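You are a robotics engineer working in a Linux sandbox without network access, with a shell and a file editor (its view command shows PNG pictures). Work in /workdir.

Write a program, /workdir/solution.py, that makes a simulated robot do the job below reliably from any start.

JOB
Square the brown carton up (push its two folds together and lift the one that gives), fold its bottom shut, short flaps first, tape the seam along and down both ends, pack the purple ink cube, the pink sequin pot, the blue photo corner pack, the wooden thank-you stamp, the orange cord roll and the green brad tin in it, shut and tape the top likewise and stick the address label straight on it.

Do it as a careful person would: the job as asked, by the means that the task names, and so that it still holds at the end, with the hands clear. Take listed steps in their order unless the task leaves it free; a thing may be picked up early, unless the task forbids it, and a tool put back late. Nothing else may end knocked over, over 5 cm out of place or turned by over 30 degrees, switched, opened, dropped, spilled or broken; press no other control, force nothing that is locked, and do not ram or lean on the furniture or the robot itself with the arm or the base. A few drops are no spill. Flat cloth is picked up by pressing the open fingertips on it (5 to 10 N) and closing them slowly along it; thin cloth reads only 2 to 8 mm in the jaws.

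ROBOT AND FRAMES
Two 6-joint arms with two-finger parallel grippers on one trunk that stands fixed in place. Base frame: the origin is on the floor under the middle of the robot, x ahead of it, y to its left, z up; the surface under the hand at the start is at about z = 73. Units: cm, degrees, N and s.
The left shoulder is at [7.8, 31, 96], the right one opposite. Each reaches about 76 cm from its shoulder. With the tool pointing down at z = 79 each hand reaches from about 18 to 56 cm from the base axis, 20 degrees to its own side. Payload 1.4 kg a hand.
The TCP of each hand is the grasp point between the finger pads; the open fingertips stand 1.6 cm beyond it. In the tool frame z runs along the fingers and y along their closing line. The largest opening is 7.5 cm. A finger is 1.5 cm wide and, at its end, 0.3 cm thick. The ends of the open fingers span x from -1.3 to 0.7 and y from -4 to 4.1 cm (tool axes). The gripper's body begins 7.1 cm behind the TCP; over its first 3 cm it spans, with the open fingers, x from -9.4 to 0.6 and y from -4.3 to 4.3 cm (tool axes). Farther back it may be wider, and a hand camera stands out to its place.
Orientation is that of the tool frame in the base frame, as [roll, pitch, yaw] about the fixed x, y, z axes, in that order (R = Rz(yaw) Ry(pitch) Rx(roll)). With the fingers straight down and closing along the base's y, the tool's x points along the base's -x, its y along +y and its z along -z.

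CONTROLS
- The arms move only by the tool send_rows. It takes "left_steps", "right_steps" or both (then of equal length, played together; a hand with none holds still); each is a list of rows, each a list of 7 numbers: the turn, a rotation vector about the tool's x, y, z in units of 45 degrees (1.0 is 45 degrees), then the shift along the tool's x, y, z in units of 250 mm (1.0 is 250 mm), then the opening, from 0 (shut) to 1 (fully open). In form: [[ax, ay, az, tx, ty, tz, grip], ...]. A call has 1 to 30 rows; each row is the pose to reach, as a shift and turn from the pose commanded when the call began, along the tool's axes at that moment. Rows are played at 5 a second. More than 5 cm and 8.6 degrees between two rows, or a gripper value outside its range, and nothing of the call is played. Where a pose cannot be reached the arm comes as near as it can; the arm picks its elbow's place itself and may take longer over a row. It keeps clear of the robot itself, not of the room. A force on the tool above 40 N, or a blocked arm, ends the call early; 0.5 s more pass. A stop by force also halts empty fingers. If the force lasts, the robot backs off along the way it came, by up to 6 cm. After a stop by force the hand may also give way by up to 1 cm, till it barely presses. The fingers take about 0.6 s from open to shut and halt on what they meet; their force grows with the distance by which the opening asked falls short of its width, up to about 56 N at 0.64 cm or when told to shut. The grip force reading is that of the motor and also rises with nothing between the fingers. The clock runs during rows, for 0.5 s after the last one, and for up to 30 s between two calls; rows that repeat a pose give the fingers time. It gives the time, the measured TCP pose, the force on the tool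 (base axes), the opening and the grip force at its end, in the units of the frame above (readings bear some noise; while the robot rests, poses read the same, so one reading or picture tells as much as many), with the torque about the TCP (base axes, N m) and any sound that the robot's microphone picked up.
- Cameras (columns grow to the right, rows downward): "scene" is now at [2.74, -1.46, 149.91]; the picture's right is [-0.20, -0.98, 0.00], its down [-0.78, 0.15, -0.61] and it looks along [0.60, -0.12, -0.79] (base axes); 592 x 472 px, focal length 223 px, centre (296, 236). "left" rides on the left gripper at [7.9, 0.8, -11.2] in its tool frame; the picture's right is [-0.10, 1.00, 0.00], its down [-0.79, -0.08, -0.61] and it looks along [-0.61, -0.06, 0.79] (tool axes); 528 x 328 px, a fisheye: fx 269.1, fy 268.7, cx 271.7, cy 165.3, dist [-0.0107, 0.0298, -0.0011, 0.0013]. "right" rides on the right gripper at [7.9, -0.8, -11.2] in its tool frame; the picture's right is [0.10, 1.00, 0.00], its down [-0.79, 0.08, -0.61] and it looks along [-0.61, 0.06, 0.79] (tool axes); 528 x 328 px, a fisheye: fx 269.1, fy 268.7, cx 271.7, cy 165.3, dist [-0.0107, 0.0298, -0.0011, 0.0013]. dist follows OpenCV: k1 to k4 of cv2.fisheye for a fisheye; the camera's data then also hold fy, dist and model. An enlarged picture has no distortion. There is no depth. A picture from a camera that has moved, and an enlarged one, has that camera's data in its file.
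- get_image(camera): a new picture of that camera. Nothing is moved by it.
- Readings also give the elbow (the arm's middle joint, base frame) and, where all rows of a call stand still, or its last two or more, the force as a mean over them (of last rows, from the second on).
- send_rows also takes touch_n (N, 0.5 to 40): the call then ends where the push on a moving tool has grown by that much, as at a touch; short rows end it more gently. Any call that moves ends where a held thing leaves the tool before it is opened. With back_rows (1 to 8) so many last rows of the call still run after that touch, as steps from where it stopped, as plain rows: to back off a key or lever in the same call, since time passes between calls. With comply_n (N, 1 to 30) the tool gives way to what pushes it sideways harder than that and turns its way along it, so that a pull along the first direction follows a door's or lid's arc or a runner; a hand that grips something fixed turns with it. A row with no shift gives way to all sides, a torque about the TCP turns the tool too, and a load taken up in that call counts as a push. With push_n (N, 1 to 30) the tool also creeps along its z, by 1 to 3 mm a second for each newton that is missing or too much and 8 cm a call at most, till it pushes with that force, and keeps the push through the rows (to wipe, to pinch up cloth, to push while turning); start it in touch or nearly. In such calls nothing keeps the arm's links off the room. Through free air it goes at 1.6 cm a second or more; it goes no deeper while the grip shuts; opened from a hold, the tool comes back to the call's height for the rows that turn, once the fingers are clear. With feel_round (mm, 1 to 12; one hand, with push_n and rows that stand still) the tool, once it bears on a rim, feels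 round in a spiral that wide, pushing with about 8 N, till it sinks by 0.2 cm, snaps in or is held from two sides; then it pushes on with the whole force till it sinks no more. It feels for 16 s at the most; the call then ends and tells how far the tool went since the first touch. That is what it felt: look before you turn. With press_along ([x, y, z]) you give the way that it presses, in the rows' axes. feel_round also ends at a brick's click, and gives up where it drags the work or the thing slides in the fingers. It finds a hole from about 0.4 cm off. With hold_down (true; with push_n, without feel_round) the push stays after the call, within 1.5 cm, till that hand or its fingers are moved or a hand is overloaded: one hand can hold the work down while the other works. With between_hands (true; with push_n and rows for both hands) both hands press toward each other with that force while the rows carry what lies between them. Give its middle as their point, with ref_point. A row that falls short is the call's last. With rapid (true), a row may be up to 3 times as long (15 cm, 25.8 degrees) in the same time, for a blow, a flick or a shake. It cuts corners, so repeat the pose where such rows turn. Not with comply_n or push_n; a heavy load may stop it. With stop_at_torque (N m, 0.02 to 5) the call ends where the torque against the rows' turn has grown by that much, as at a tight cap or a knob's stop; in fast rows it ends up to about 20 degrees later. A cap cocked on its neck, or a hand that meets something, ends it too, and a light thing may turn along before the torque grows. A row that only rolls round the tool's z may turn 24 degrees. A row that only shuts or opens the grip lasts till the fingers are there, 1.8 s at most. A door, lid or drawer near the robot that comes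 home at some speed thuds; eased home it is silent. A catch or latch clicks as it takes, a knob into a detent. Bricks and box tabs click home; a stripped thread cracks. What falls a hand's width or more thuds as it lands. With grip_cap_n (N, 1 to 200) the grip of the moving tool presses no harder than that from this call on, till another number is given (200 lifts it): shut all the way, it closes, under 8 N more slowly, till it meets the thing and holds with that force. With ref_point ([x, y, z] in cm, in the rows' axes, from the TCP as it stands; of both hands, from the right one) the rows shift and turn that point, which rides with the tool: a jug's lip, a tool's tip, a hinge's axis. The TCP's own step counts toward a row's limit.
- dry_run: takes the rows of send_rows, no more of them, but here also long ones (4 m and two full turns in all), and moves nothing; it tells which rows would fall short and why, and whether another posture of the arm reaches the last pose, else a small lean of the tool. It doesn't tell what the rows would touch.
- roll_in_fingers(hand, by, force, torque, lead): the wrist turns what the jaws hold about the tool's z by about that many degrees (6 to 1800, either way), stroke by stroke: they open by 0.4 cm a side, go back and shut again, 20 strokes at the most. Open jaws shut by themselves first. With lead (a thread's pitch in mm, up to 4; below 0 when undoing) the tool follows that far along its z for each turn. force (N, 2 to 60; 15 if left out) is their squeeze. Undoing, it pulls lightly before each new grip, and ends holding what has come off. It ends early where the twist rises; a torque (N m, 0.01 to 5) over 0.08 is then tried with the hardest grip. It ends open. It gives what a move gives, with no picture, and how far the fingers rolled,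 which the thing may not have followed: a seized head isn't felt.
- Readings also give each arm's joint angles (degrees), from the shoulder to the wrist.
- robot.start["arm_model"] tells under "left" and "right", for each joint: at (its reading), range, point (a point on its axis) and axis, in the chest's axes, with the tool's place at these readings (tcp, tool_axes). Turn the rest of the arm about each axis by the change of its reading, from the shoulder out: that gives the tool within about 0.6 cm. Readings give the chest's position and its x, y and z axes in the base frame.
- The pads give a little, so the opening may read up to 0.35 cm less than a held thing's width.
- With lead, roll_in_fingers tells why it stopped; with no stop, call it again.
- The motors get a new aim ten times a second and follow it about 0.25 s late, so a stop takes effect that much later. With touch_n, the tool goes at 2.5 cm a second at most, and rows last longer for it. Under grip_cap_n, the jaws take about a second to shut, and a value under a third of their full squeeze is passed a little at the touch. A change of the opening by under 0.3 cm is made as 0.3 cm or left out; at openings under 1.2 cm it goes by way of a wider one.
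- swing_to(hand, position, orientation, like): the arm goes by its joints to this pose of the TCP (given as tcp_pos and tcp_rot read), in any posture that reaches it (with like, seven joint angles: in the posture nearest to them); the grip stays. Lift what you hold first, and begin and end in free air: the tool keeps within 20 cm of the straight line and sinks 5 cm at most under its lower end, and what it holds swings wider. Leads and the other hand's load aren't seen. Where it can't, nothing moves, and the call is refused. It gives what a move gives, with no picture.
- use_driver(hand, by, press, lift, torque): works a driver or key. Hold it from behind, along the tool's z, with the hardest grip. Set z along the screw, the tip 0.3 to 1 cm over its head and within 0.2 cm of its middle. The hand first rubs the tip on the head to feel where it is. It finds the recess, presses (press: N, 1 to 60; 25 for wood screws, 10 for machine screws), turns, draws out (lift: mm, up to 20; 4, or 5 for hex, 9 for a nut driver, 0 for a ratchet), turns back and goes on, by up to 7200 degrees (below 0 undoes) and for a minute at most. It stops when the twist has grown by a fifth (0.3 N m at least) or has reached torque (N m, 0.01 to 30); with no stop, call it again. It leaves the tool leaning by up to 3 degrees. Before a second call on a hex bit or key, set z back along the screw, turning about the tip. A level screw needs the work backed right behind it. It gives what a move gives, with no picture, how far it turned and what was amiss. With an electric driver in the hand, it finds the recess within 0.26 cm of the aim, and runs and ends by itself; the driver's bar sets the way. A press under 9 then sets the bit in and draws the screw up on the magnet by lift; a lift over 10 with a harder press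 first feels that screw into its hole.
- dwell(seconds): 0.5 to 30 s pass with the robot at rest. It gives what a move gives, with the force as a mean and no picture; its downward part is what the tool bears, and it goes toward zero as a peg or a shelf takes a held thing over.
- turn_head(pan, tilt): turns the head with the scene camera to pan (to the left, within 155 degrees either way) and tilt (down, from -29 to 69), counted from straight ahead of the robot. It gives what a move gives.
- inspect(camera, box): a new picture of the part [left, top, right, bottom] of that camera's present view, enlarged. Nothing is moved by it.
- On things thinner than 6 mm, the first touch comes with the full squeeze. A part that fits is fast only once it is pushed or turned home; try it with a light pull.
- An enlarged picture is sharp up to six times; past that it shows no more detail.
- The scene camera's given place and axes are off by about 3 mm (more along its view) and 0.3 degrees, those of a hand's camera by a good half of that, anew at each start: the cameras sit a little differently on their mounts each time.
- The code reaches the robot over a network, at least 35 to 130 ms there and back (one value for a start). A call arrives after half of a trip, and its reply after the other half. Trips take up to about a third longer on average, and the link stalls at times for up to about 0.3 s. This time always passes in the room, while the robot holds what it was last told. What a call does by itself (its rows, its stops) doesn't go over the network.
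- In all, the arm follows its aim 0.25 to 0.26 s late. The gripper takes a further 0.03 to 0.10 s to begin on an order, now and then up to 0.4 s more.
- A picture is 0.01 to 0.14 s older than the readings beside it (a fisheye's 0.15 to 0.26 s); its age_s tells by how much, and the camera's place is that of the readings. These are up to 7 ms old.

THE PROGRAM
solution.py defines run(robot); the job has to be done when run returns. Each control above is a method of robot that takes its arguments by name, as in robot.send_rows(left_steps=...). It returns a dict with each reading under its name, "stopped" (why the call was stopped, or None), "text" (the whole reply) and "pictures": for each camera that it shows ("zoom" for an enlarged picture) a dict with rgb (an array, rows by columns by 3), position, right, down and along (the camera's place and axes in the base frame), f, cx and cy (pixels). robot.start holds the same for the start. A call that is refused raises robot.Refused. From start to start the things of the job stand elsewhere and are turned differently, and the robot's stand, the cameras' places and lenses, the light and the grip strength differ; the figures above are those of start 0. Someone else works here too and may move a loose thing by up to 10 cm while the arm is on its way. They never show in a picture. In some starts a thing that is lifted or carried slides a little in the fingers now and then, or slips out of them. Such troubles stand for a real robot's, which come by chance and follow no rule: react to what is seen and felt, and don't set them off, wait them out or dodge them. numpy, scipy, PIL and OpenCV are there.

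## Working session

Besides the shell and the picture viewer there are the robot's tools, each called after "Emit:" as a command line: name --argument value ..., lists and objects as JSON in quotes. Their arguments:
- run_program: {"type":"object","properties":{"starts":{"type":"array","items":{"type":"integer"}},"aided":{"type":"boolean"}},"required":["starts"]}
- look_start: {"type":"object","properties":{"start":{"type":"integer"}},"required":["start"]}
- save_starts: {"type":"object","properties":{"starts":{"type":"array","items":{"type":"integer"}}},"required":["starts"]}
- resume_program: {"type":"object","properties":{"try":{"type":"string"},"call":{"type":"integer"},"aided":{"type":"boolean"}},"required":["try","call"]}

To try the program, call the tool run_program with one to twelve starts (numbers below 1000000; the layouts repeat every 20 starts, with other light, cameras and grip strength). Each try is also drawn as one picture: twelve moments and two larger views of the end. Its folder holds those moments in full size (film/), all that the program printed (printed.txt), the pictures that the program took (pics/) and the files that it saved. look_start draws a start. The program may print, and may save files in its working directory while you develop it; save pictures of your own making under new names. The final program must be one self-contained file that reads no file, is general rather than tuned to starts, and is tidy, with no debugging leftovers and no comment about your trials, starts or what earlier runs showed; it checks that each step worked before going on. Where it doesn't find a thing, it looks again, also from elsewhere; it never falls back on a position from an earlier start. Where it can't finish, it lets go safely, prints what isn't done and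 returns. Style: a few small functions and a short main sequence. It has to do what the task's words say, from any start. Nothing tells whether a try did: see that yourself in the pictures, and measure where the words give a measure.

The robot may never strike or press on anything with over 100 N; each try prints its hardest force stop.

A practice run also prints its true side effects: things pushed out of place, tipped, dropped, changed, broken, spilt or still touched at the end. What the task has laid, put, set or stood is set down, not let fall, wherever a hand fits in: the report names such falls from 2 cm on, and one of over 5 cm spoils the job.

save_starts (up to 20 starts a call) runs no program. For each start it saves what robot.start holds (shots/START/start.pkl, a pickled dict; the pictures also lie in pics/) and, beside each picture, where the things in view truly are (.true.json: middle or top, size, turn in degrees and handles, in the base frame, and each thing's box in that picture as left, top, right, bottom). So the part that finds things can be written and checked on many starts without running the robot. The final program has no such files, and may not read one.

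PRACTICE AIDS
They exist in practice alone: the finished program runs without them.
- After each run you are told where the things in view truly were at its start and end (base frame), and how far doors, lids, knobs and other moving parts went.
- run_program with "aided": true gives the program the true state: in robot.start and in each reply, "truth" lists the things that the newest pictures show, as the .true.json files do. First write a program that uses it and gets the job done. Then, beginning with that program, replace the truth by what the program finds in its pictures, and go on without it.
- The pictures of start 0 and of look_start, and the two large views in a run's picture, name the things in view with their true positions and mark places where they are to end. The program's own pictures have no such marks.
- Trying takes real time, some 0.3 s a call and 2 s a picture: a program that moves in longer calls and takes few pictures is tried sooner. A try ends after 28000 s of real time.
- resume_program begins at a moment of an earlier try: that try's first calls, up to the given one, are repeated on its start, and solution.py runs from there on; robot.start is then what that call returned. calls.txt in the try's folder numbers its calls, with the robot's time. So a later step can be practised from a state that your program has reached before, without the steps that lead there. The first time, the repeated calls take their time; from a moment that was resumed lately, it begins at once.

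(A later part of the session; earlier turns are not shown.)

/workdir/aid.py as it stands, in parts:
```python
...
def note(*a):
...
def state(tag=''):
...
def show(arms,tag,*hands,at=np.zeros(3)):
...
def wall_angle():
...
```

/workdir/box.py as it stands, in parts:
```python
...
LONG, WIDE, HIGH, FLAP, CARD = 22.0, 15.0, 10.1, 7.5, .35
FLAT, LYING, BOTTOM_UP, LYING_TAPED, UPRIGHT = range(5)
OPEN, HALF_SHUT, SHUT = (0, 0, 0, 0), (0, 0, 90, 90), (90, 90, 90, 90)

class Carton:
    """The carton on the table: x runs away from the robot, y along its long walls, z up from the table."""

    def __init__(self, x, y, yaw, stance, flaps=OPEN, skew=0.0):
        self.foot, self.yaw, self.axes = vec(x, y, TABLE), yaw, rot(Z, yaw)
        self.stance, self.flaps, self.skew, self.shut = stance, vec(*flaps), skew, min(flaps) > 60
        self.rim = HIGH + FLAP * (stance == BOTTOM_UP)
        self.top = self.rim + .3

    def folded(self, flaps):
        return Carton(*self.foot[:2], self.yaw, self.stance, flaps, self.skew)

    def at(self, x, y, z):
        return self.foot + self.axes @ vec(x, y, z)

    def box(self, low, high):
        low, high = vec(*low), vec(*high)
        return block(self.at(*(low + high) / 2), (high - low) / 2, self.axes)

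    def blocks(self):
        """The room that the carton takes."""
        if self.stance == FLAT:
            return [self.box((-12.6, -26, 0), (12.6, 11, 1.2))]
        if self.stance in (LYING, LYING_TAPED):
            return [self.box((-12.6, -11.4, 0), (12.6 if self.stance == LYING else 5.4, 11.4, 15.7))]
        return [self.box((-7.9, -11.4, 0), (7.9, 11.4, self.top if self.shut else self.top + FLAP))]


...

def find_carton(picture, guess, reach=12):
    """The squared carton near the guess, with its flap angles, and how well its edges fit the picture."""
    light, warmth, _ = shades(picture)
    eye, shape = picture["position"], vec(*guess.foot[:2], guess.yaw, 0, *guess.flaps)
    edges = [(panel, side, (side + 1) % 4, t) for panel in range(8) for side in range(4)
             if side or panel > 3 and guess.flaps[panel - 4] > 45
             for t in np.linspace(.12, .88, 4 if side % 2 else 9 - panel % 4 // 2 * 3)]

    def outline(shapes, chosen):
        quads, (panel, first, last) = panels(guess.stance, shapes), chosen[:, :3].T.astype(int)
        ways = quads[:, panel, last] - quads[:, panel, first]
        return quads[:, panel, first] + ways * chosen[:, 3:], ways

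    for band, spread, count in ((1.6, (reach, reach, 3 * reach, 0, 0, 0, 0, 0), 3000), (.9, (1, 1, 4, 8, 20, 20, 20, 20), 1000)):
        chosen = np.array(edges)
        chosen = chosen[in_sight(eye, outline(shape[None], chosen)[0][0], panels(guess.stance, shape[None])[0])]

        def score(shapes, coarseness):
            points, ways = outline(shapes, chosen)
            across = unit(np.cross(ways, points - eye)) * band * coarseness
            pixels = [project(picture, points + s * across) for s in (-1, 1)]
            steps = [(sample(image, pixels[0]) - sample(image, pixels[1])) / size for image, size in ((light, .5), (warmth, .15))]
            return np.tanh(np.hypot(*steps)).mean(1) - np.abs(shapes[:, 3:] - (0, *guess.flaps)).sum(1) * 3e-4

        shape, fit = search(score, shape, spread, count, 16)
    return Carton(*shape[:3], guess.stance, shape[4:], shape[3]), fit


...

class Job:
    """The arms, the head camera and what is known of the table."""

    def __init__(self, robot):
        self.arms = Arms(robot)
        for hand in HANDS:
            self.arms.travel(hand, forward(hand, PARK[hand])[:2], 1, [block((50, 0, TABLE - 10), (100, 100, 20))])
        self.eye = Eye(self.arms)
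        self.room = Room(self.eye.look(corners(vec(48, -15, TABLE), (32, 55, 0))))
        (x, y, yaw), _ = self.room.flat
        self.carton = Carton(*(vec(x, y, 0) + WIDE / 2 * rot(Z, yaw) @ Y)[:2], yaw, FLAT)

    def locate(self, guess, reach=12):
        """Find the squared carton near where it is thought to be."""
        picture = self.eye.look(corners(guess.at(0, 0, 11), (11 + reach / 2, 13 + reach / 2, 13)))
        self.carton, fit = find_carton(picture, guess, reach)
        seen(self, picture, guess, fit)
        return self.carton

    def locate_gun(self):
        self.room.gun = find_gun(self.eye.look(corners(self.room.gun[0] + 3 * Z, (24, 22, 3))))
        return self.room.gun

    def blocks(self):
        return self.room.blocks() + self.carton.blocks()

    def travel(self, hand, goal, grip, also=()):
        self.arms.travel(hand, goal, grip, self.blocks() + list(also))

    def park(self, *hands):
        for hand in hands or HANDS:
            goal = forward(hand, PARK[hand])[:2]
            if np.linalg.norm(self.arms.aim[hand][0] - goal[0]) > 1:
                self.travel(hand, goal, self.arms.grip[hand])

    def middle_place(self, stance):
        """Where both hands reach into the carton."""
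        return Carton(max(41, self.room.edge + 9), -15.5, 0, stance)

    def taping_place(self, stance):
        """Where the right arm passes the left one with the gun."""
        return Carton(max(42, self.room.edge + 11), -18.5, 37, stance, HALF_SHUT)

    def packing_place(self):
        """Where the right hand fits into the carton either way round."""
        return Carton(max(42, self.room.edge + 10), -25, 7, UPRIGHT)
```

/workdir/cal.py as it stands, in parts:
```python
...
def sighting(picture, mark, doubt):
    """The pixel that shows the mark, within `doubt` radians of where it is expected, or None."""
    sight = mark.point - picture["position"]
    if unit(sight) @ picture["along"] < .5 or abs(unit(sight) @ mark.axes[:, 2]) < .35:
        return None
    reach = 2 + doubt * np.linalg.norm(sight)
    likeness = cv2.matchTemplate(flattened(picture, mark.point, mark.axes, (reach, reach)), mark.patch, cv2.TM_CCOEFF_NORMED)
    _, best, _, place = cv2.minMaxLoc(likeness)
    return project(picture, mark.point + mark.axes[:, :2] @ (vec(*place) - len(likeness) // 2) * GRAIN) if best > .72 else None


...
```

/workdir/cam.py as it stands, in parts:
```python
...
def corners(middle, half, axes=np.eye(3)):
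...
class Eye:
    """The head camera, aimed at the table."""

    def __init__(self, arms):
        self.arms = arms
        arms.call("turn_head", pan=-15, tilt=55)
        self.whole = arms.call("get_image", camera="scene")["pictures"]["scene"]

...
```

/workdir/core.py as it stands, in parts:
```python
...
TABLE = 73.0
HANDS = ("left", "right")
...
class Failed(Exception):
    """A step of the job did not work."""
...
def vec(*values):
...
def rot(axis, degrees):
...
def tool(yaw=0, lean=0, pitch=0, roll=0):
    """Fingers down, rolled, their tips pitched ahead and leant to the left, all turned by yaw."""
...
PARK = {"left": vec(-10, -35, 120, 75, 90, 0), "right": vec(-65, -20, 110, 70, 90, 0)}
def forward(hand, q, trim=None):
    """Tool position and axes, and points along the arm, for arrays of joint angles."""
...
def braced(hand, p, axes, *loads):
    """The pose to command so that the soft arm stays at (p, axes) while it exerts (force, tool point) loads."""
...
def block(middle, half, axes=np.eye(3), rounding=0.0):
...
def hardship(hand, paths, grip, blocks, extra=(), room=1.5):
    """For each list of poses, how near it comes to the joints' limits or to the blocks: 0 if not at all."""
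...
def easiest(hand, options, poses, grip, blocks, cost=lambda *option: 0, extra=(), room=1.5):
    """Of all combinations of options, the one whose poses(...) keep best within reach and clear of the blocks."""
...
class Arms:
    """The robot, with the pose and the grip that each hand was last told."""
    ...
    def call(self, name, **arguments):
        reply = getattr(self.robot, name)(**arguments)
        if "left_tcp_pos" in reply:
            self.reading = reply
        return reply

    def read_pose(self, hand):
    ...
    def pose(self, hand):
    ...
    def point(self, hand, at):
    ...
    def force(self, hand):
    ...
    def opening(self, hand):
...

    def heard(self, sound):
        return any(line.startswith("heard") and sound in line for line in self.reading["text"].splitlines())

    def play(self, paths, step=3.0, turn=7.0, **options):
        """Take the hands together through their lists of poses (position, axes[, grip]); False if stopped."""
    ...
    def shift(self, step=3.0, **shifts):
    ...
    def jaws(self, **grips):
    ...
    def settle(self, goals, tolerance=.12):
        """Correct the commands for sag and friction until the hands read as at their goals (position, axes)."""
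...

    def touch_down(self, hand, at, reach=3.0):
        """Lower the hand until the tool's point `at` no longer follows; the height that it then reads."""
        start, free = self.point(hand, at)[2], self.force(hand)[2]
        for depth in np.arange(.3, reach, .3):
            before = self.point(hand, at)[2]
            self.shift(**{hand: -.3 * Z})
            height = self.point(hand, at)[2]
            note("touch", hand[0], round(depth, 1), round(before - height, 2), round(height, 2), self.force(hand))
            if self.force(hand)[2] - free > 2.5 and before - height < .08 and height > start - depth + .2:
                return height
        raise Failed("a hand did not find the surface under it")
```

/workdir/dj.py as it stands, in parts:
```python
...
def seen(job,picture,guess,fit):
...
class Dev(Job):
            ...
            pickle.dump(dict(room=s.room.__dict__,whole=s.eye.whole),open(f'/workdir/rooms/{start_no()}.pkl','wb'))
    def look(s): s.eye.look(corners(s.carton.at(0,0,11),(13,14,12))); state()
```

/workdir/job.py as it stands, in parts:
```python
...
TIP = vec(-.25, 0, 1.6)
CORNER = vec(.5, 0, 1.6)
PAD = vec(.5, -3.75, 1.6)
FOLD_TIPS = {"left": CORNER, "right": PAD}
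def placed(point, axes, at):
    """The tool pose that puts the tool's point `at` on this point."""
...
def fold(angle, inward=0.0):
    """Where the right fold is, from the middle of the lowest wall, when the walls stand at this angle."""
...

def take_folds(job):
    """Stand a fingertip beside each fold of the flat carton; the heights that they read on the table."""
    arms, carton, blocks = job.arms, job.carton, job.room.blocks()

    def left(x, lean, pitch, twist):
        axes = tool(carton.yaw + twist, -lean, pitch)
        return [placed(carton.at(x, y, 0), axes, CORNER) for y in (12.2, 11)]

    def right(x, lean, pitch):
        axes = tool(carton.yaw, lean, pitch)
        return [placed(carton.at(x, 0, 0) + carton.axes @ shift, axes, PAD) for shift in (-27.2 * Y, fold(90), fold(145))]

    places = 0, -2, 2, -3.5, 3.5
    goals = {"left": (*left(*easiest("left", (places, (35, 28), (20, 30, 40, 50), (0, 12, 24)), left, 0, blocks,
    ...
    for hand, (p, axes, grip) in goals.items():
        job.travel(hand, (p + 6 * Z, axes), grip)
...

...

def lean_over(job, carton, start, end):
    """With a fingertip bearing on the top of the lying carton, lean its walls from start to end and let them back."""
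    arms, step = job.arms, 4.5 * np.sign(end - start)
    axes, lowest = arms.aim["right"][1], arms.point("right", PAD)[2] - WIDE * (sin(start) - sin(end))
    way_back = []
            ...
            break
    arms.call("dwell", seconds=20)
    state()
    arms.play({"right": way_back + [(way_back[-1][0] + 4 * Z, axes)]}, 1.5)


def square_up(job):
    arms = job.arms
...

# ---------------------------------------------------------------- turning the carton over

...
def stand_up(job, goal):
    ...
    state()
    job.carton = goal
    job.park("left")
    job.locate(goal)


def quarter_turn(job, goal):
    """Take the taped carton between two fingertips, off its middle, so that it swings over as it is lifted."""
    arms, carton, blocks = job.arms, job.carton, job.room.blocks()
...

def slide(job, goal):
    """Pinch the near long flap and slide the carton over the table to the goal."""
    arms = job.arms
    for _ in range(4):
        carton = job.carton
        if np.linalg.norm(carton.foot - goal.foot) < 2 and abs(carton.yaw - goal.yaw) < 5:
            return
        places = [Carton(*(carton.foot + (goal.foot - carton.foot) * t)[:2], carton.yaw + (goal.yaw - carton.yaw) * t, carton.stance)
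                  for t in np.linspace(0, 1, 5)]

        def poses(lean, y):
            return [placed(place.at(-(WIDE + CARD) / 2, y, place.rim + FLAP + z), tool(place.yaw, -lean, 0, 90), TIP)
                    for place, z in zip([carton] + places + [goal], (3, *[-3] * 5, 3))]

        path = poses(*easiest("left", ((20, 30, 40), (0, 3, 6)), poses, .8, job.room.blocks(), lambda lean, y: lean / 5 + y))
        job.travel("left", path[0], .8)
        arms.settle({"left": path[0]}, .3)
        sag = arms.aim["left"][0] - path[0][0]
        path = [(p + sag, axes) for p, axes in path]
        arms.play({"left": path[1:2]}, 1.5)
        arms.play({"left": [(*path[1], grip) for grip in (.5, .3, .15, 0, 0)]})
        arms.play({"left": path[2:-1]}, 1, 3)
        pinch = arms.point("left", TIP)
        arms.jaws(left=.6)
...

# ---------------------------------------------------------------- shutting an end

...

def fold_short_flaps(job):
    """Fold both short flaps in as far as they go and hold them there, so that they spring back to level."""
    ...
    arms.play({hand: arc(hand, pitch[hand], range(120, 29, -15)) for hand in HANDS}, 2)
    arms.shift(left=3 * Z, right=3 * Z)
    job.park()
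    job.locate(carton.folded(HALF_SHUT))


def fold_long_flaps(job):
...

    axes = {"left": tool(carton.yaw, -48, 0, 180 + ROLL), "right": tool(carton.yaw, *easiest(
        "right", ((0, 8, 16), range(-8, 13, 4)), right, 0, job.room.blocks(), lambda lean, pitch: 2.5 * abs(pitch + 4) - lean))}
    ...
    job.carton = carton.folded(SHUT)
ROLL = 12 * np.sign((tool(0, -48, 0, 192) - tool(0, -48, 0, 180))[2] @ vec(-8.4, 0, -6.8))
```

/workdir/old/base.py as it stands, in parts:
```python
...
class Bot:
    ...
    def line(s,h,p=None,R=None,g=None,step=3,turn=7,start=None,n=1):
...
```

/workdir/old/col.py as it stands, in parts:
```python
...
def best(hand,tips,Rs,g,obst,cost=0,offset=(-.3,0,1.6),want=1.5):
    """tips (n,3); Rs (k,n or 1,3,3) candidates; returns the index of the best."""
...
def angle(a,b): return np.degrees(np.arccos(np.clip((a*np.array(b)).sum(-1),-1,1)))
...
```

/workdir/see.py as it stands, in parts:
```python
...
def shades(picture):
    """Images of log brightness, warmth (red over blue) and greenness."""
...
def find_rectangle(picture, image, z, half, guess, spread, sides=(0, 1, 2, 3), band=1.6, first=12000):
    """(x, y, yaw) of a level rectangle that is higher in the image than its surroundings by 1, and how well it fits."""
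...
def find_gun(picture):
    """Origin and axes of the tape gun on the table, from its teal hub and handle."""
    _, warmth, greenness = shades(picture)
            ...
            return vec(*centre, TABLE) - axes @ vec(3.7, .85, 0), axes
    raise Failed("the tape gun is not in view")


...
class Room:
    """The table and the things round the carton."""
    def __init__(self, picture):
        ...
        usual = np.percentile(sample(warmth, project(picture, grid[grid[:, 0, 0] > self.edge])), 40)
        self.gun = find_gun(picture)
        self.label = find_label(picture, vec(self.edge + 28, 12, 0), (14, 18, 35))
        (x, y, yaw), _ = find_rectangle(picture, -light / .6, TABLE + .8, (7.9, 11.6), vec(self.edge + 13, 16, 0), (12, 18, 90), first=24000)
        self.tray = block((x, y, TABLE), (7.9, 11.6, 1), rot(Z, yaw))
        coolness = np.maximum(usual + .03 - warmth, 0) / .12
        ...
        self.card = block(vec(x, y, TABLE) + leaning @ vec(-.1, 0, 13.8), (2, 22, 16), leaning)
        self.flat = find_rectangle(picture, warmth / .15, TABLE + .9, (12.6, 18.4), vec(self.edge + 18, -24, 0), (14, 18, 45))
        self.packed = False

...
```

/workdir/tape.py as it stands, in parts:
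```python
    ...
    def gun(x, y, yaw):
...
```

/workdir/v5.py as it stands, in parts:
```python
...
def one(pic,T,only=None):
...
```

View /tmp/m.png

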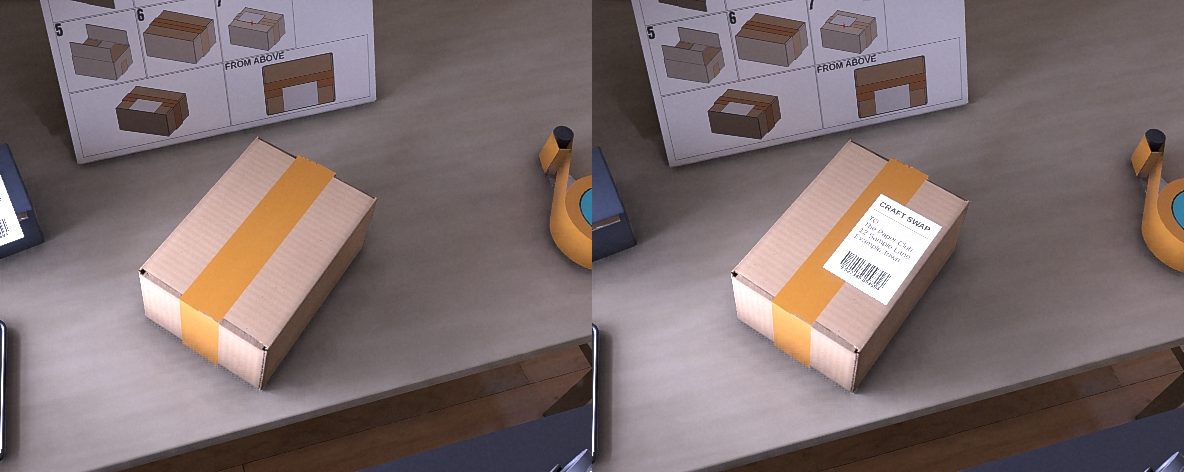

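```bash
cd /workdir; mkdir -p old/v100; cp core.py cam.py see.py box.py job.py tape.py items.py label.py cal.py main.py aid.py dj.py tdev.py old/v100/
python3 - <<'E'
import re
def sub(f,a,b,n=1):
    s=open(f).read(); assert s.count(a)>=1,(f,a); open(f,'w').write(s.replace(a,b) if n==0 else s.replace(a,b,n))
def between(f,a,b,new):
    s=open(f).read(); i=s.index(a); j=s.index(b,i) if b else len(s); open(f,'w').write(s[:i]+new+s[j:])
# core
sub('core.py','''        reply = getattr(self.robot, name)(**arguments)
''','''        try:
            reply = getattr(self.robot, name)(**arguments)
        except self.robot.Refused as refusal:
            raise Failed(f"the robot refused a call: {refusal}")
''')
sub('core.py','''    def heard(self, sound):
        return any(line.startswith("heard") and sound in line for line in self.reading["text"].splitlines())
''','''    def holds(self, hand):
        return self.grip[hand] == 0 and self.opening(hand) > 1.7

    def heard(self, sound):
        return sum(line.count(sound) for line in self.reading["text"].splitlines() if line.startswith("heard"))
''')
between('core.py','    def touch_down(',None,'''    def touch_down(self, hand, at, reach=3.0):
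        """Lower the hand until the tool's point `at` no longer follows; the height that it then reads."""
        start, free = self.point(hand, at)[2], self.force(hand)[2]
        for depth in np.arange(.3, reach, .3):
            before = self.point(hand, at)[2]
            self.shift(**{hand: -.3 * Z})
            height, push = self.point(hand, at)[2], self.force(hand)[2] - free
            note("touch", hand[0], round(depth, 1), round(before - height, 2), round(height, 2), self.force(hand))
            if push > 7 or push > 2.5 and before - height < .1 and height > start - depth + .2:
                return height
        raise Failed("a hand did not find the surface under it")
''')
# cam
between('cam.py','    def __init__(self, arms):','    def look(','''    def __init__(self, arms, pan, tilt):
        self.arms = arms
        arms.call("turn_head", pan=pan, tilt=tilt)
        self.whole = arms.call("get_image", camera="scene")["pictures"]["scene"]

''')
# see
sub('see.py','''        self.flat = find_rectangle(picture, warmth / .15, TABLE + .9, (12.6, 18.4), vec(self.edge + 18, -24, 0), (14, 18, 45))
''','')
# box
between('box.py','class Carton:','    def at(self','''class Carton:
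    """The carton on the table: x runs away from the robot, y along its long walls, z up from the table."""

    def __init__(self, x, y, yaw, stance, flaps=OPEN, skew=0.0):
        self.foot, self.yaw, self.axes = vec(x, y, TABLE), yaw, rot(Z, yaw)
        self.stance, self.flaps, self.skew, self.progress = stance, flaps, skew, (stance, sum(flaps))
        self.rim = HIGH + FLAP * (stance == BOTTOM_UP)
        self.top = self.rim + .3

    def folded(self, flaps):
        return Carton(*self.foot[:2], self.yaw, self.stance, flaps)

    def toward(self, other, share):
        return Carton(*(self.foot + (other.foot - self.foot) * share)[:2], self.yaw + (other.yaw - self.yaw) * share, self.stance)

    def off(self, other):
        """How far it is from the other place: the distance, plus 0.4 cm for each degree."""
        return np.linalg.norm(self.foot - other.foot) + .4 * abs(self.yaw - other.yaw)

''')
sub('box.py','self.top if self.shut else','self.top if self.flaps == SHUT else')
sub('box.py','''def find_carton(picture, guess, reach=12):
    """The squared carton near the guess, with its flap angles, and how well its edges fit the picture."""
    light, warmth, _ = shades(picture)
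''','''def find_carton(picture, guess, reach):
    """The carton near the guess, and how well its edges fit the picture."""
    light, warmth, _ = shades(picture)
    if guess.stance == FLAT:
        middle = vec(*guess.at(0, -WIDE / 2, 0)[:2], guess.yaw)
        (x, y, yaw), fit = find_rectangle(picture, warmth / .15, TABLE + .9, (12.6, 18.4), middle, (reach, reach, 2.5 * reach))
        return Carton(*(vec(x, y, 0) + WIDE / 2 * rot(Z, yaw) @ Y)[:2], yaw, FLAT), fit
''')
sub('box.py','''((1.6, (reach, reach, 3 * reach, 0, 0, 0, 0, 0), 3000), (.9, (1, 1, 4, 8, 20, 20, 20, 20), 1000)):''',
'''((1.6, (reach, reach, 3 * reach, 0, 0, 0, 0, 0), 1300 + reach ** 3),
                                (.9, (1, 1, 4, 8, 20, 20, 20, 20), 1000)):''')
sub('box.py','guess.stance, shape[4:], shape[3]), fit','guess.stance, guess.flaps, shape[3]), fit')
between('box.py','class Job:',None,'''class Job:
    """The arms, the head camera and what is known of the table."""

    def __init__(self, robot):
        self.arms, self.tries, self.gun_taken = Arms(robot), 0, None

    def look_round(self):
        for hand in HANDS:
            self.arms.travel(hand, forward(hand, PARK[hand])[:2], 1, [block((50, 0, TABLE - 10), (100, 100, 20))])
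        for pan, tilt in ((-15, 55), (-25, 50), (-5, 60)):
            self.eye = Eye(self.arms, pan, tilt)
            try:
                self.room = Room(self.eye.look(corners(vec(48, -15, TABLE), (32, 55, 0))))
                self.gun_home = self.room.gun
                return self.locate(Carton(self.room.edge + 18, -17, 0, FLAT), reach=18)
            except Failed as failure:
                print("Looking again:", failure)
        raise Failed("the things of the job are not all in view")

    def locate(self, *guesses, reach=12):
        """Find the carton, as the one of these guesses that fits best."""
        for reach in (reach, 22):
            places = [corners(middle, half + (reach / 2 + 2, reach / 2 + 2, 1), axes) for guess in guesses for middle, half, axes, _ in guess.blocks()]
            picture = self.eye.look(np.concatenate(places))
            found = [find_carton(picture, guess, reach) for guess in guesses]
            carton, fit = max(found, key=lambda each: each[1])
            seen(carton, picture, guesses, [f for _, f in found])
            if fit > .6:
                self.carton = carton
                return carton
        raise Failed("the carton is not in view")

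    def locate_gun(self, near):
        for middle, half in ((near[0] + 3 * Z, (24, 22, 3)), (vec(48, -25, TABLE), (32, 55, 0))):
            self.room.gun = find_gun(self.eye.look(corners(middle, half)))
            if self.room.gun:
                return self.room.gun
        raise Failed("the tape gun is not in view")

    def blocks(self):
        return self.room.blocks() + self.carton.blocks()

    def travel(self, hand, goal, grip):
        self.arms.travel(hand, goal, grip, self.blocks())

    def park(self, *hands):
        for hand in hands or HANDS:
            goal = forward(hand, PARK[hand])[:2]
            if np.linalg.norm(self.arms.aim[hand][0] - goal[0]) > 1:
                self.travel(hand, goal, self.arms.grip[hand])

    def lying_place(self):
        """Where the carton can lean to the left, and the left hand gets at its near end."""
        carton = self.carton
        return Carton(np.clip(carton.foot[0], max(42, self.room.edge + 12), 51), -22.5, np.clip(carton.yaw, -10, 0), LYING)

    def middle_place(self, stance):
        """Where both hands reach into the carton."""
        far = max(0, self.room.edge - 32)
        return Carton(41 + 1.1 * far, -15.5 + .2 * far, 3 * far, stance)

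    def taping_place(self, stance):
        """Where the right arm passes the left one with the gun."""
        return Carton(max(42, self.room.edge + 11), -18.5, 37, stance, HALF_SHUT)

    def packing_place(self):
        """Where the right hand fits into the carton either way round."""
        return Carton(max(42, self.room.edge + 10), -25, 7, UPRIGHT)
''')
sub('see.py','''    """Origin and axes of the tape gun on the table, from its teal hub and handle."""''','''    """Origin and axes of the tape gun on the table, from its teal hub and handle, or None."""''')
sub('see.py','''    raise Failed("the tape gun is not in view")
''','''    return None
''')
sub('see.py','''        self.gun = find_gun(picture)
''','''        self.gun = find_gun(picture)
        if not self.gun:
            raise Failed("the tape gun is not in view")
''')
# job: squaring
between('job.py','def take_folds(job):','def lean_over(','''def left_of_fold(carton, x, lean, pitch):
    return [placed(carton.at(x, y, 0), tool(carton.yaw, -lean, pitch), CORNER) for y in (12.3, 11)]


def stand_tips(job, goals):
    """Stand the fingertips on the table in these poses (position, axes, grip); the heights that they read there."""
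    arms, expected = job.arms, job.carton
    for hand, (p, axes, grip) in goals.items():
        job.travel(hand, (p + 6 * Z, axes), grip)
    if job.locate(expected).off(expected) > 2:
        raise Failed("the carton has been moved")
    job.carton = expected
    arms.play({hand: [(p + 1.3 * Z, axes)] for hand, (p, axes, _) in goals.items()}, 2)
    arms.settle({hand: (p + .9 * Z, axes) for hand, (p, axes, _) in goals.items()}, .25)
    return {hand: arms.touch_down(hand, FOLD_TIPS[hand]) for hand in goals}


def make_room(job):
    """Push the flat carton to the right, if the left hand cannot lean beside it."""
    arms, carton, blocks = job.arms, job.carton, job.room.blocks()
    if hardship("left", [left_of_fold(carton, 0, 35, 30)], 0, blocks, room=2)[0] > 0:
        slant = easiest("left", ((0,), (0, 8, 16), (10, 20, 30, 40)), lambda *slant: left_of_fold(carton, *slant), 0, blocks,
                        lambda x, lean, pitch: abs(lean - 8) + pitch / 5, room=2)
        stand_tips(job, {"left": (*left_of_fold(carton, *slant)[0], 0)})
        for by in (.65 * Z, -8.3 * carton.axes @ Y, 5 * Z):
            arms.shift(1, left=by)
        job.locate(Carton(*carton.at(0, -7, 0)[:2], carton.yaw, FLAT))


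def take_folds(job):
    """Stand a fingertip beside each fold of the flat carton; the heights that they read on the table."""
    carton, blocks = job.carton, job.room.blocks()

    def left(*slant):
        return left_of_fold(carton, *slant)

    def right(x, lean, pitch):
        axes = tool(carton.yaw, lean, pitch)
        return [placed(carton.at(x, 0, 0) + carton.axes @ shift, axes, PAD) for shift in (-27.2 * Y, fold(90), fold(145))]

    places = 0, -2, 2, -3.5, 3.5
    first = easiest("left", (places, (35, 28), (20, 30, 40)), left, 0, blocks, lambda x, lean, pitch: abs(x) * 2 - lean + abs(pitch - 30) / 5)
    second = easiest("right", (places, (20, 16, 12), (20, 30, 40, 50)), right, 1, blocks, lambda x, lean, pitch: abs(x) * 2 - lean * 2 + pitch / 3)
    return stand_tips(job, {"left": (*left(*first)[0], 0), "right": (*right(*second)[0], 1)})


def meet_folds(job, heights):
    """Bring the fingertips against the folds at these heights; the right hand's pose at the touch."""
    arms, along = job.arms, job.carton.axes @ Y

    def errors():
        return {hand: np.clip(heights[hand] - arms.point(hand, at)[2], -.5, 1) * Z for hand, at in FOLD_TIPS.items()}

    def lag():
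        p, axes = arms.aim["right"]
        return (p + axes @ PAD - arms.point("right", PAD)) @ along

    for _ in range(3):
        arms.shift(**errors())
    arms.shift(.5, left=-1.3 * along, right=.4 * along + errors()["right"])
    arms.shift(left=errors()["left"] - .5 * Z, right=.7 * errors()["right"])
    free = lag()
    for _ in range(10):
        arms.shift(right=.4 * along + .7 * errors()["right"] * (lag() - free < .25))
        note("meet", lag() - free, arms.point("right", PAD)[2] - heights["right"], arms.force("right"), arms.force("left"))
        if lag() - free > .6:
            return arms.aim["right"][0] - (lag() - free) * along, arms.aim["right"][1]
    raise Failed("the fingers do not meet the folds")


def moved_with(pose, old, new):
    """A hand's pose after it has gone along with the carton from an old place to a new one."""
    turn = new.axes @ old.axes.T
    return new.foot + turn @ (pose[0] - old.foot), turn @ pose[1]


def pushing(carton, touch, angle, force):
    """The right hand's pose that pushes on its fold when the walls stand at this angle."""
    return braced("right", touch[0] + carton.axes @ (fold(angle) - fold(2)), touch[1], (force * carton.axes @ Y, PAD))


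def pop_open(job, touch):
    """Push the folds together while lifting the right one."""
    arms, carton = job.arms, job.carton
    path = [pushing(carton, touch, angle, np.interp(angle, (2, 6, 11, 17, 35, 55), (2, 7, 19, 19, 10, 6))) for angle in range(4, 65, 3)]
    for part in (path[:3], path[3:6], path[6:12], path[12:]):
        arms.play({"right": part}, 1.5, 3)
        note(wall_angle(), arms.force("right"), arms.force("left"), arms.point("right", PAD)[2])
    span = np.linalg.norm(arms.point("right", PAD) - arms.point("left", CORNER))
    note("span", span)
    if span > 34.5 or arms.force("right") @ carton.axes @ Y > -2:
        arms.play({"right": [pushing(carton, touch, angle, force) for angle, force in ((40, 2), (20, 3), (8, 3), (6, -1))]}, 1.5, 3)
        raise Failed("the carton does not open")


def carry_open(job, touch, goal):
    """Take the half open carton to the goal between the fingertips, raising its walls to past upright."""
    arms, start = job.arms, job.carton
    arms.shift(1.5, left=2 * Z)
    foot, paths = arms.aim["left"], {"left": [], "right": []}
    for share in np.linspace(0, 1, 11)[1:]:
        place = start.toward(goal, min(1, share * 1.25))
        paths["left"].append(moved_with((foot[0] + share * Z, foot[1]), start, place))
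        paths["right"].append(pushing(place, moved_with((touch[0] - .3 * share * Z, touch[1]), start, place), 64 + 34 * share, 6))
    arms.play(paths, 1.5, 3)
    show(arms, "98", "right", at=PAD); state()
    for _ in range(4):
        if arms.force("right")[2] < 5:
            arms.shift(right=-.25 * Z)
    show(arms, "press", "right", at=PAD); state()
    arms.shift(left=arms.aim["left"][1] @ vec(0, 0, -8) + 6 * Z)
    job.carton = goal
    job.park("left")


''')
sub('job.py','def lean_over(job, carton, start, end):','def lean_over(job, start, end):')
sub('job.py','    arms, step = job.arms, 4.5 * np.sign(end - start)\n','    arms, carton, step = job.arms, job.carton, 4.5\n')
sub('job.py','''    arms.call("dwell", seconds=20)
    state()
    arms.play({"right": way_back''','''    arms.call("dwell", seconds=30)
    state()
    arms.play({"right": way_back''')
between('job.py','def square_up(job):','# ---------------------------------------------------------------- turning','''def square_up(job, goal):
    """Open the flat carton into a tube, and bend its creases so far that they spring back to square."""
    make_room(job)
    floor = take_folds(job)
    touch = meet_folds(job, {"left": floor["left"] + .2, "right": floor["right"] + (1, .85, 1.15)[job.tries % 3]})
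    pop_open(job, touch)
    carry_open(job, touch, goal)
    lean_over(job, 95, 134)


''')
sub('job.py','''    state()
    job.carton = goal
    job.park("left")
    job.locate(goal)


def quarter''','''    state()
    job.carton = goal


def quarter''')
sub('job.py','''    job.carton = goal
    job.park()
    job.locate(goal)


def slide''','''    job.carton = goal


def slide''')
between('job.py','def slide(job, goal):','# ---------------------------------------------------------------- shutting','''def slide(job, goal):
    """Pinch the near long flap and slide the carton over the table to the goal."""
    arms, carton = job.arms, job.carton

    def poses(lean, y):
        places = [carton.toward(goal, share) for share in (0, 0, .25, .5, .75, 1, 1)]
        return [placed(place.at(-(WIDE + CARD) / 2, y, place.rim + FLAP + z), tool(place.yaw, -lean, 0, 90), TIP)
                for place, z in zip(places, (3, *[-3] * 5, 3))]

    path = poses(*easiest("left", ((20, 30, 40), (0, 3, 6)), poses, .8, job.room.blocks(), lambda lean, y: lean / 5 + y))
    job.travel("left", path[0], .8)
    arms.settle({"left": path[0]}, .3)
    sag = arms.aim["left"][0] - path[0][0]
    path = [(p + sag, axes) for p, axes in path]
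    arms.play({"left": path[1:2]}, 1.5)
    arms.play({"left": [(*path[1], grip) for grip in (.5, .3, .15, 0, 0)]})
    arms.play({"left": path[2:-1]}, 1, 3)
    arms.jaws(left=.6)
    arms.play({"left": path[-1:]}, 1.5)
    job.carton = goal


''')
sub('job.py','def fold_short_flaps(job):','def fold_short_flaps(job, goal):')
sub('job.py','''    arms.shift(left=3 * Z, right=3 * Z)
    job.park()
    job.locate(carton.folded(HALF_SHUT))
''','''    arms.shift(left=3 * Z, right=3 * Z)
    job.carton = goal
''')
sub('job.py','180 + ROLL)','168)')
between('job.py','ROLL = 12',None,'')
E
tail -5 job.py
```

```text
        if max(np.linalg.norm(arms.force(hand)) for hand in HANDS) > 25:
            if angle < 80:
                raise Failed("the long flaps do not fold")
            break
    job.carton = carton.folded(SHUT)
```

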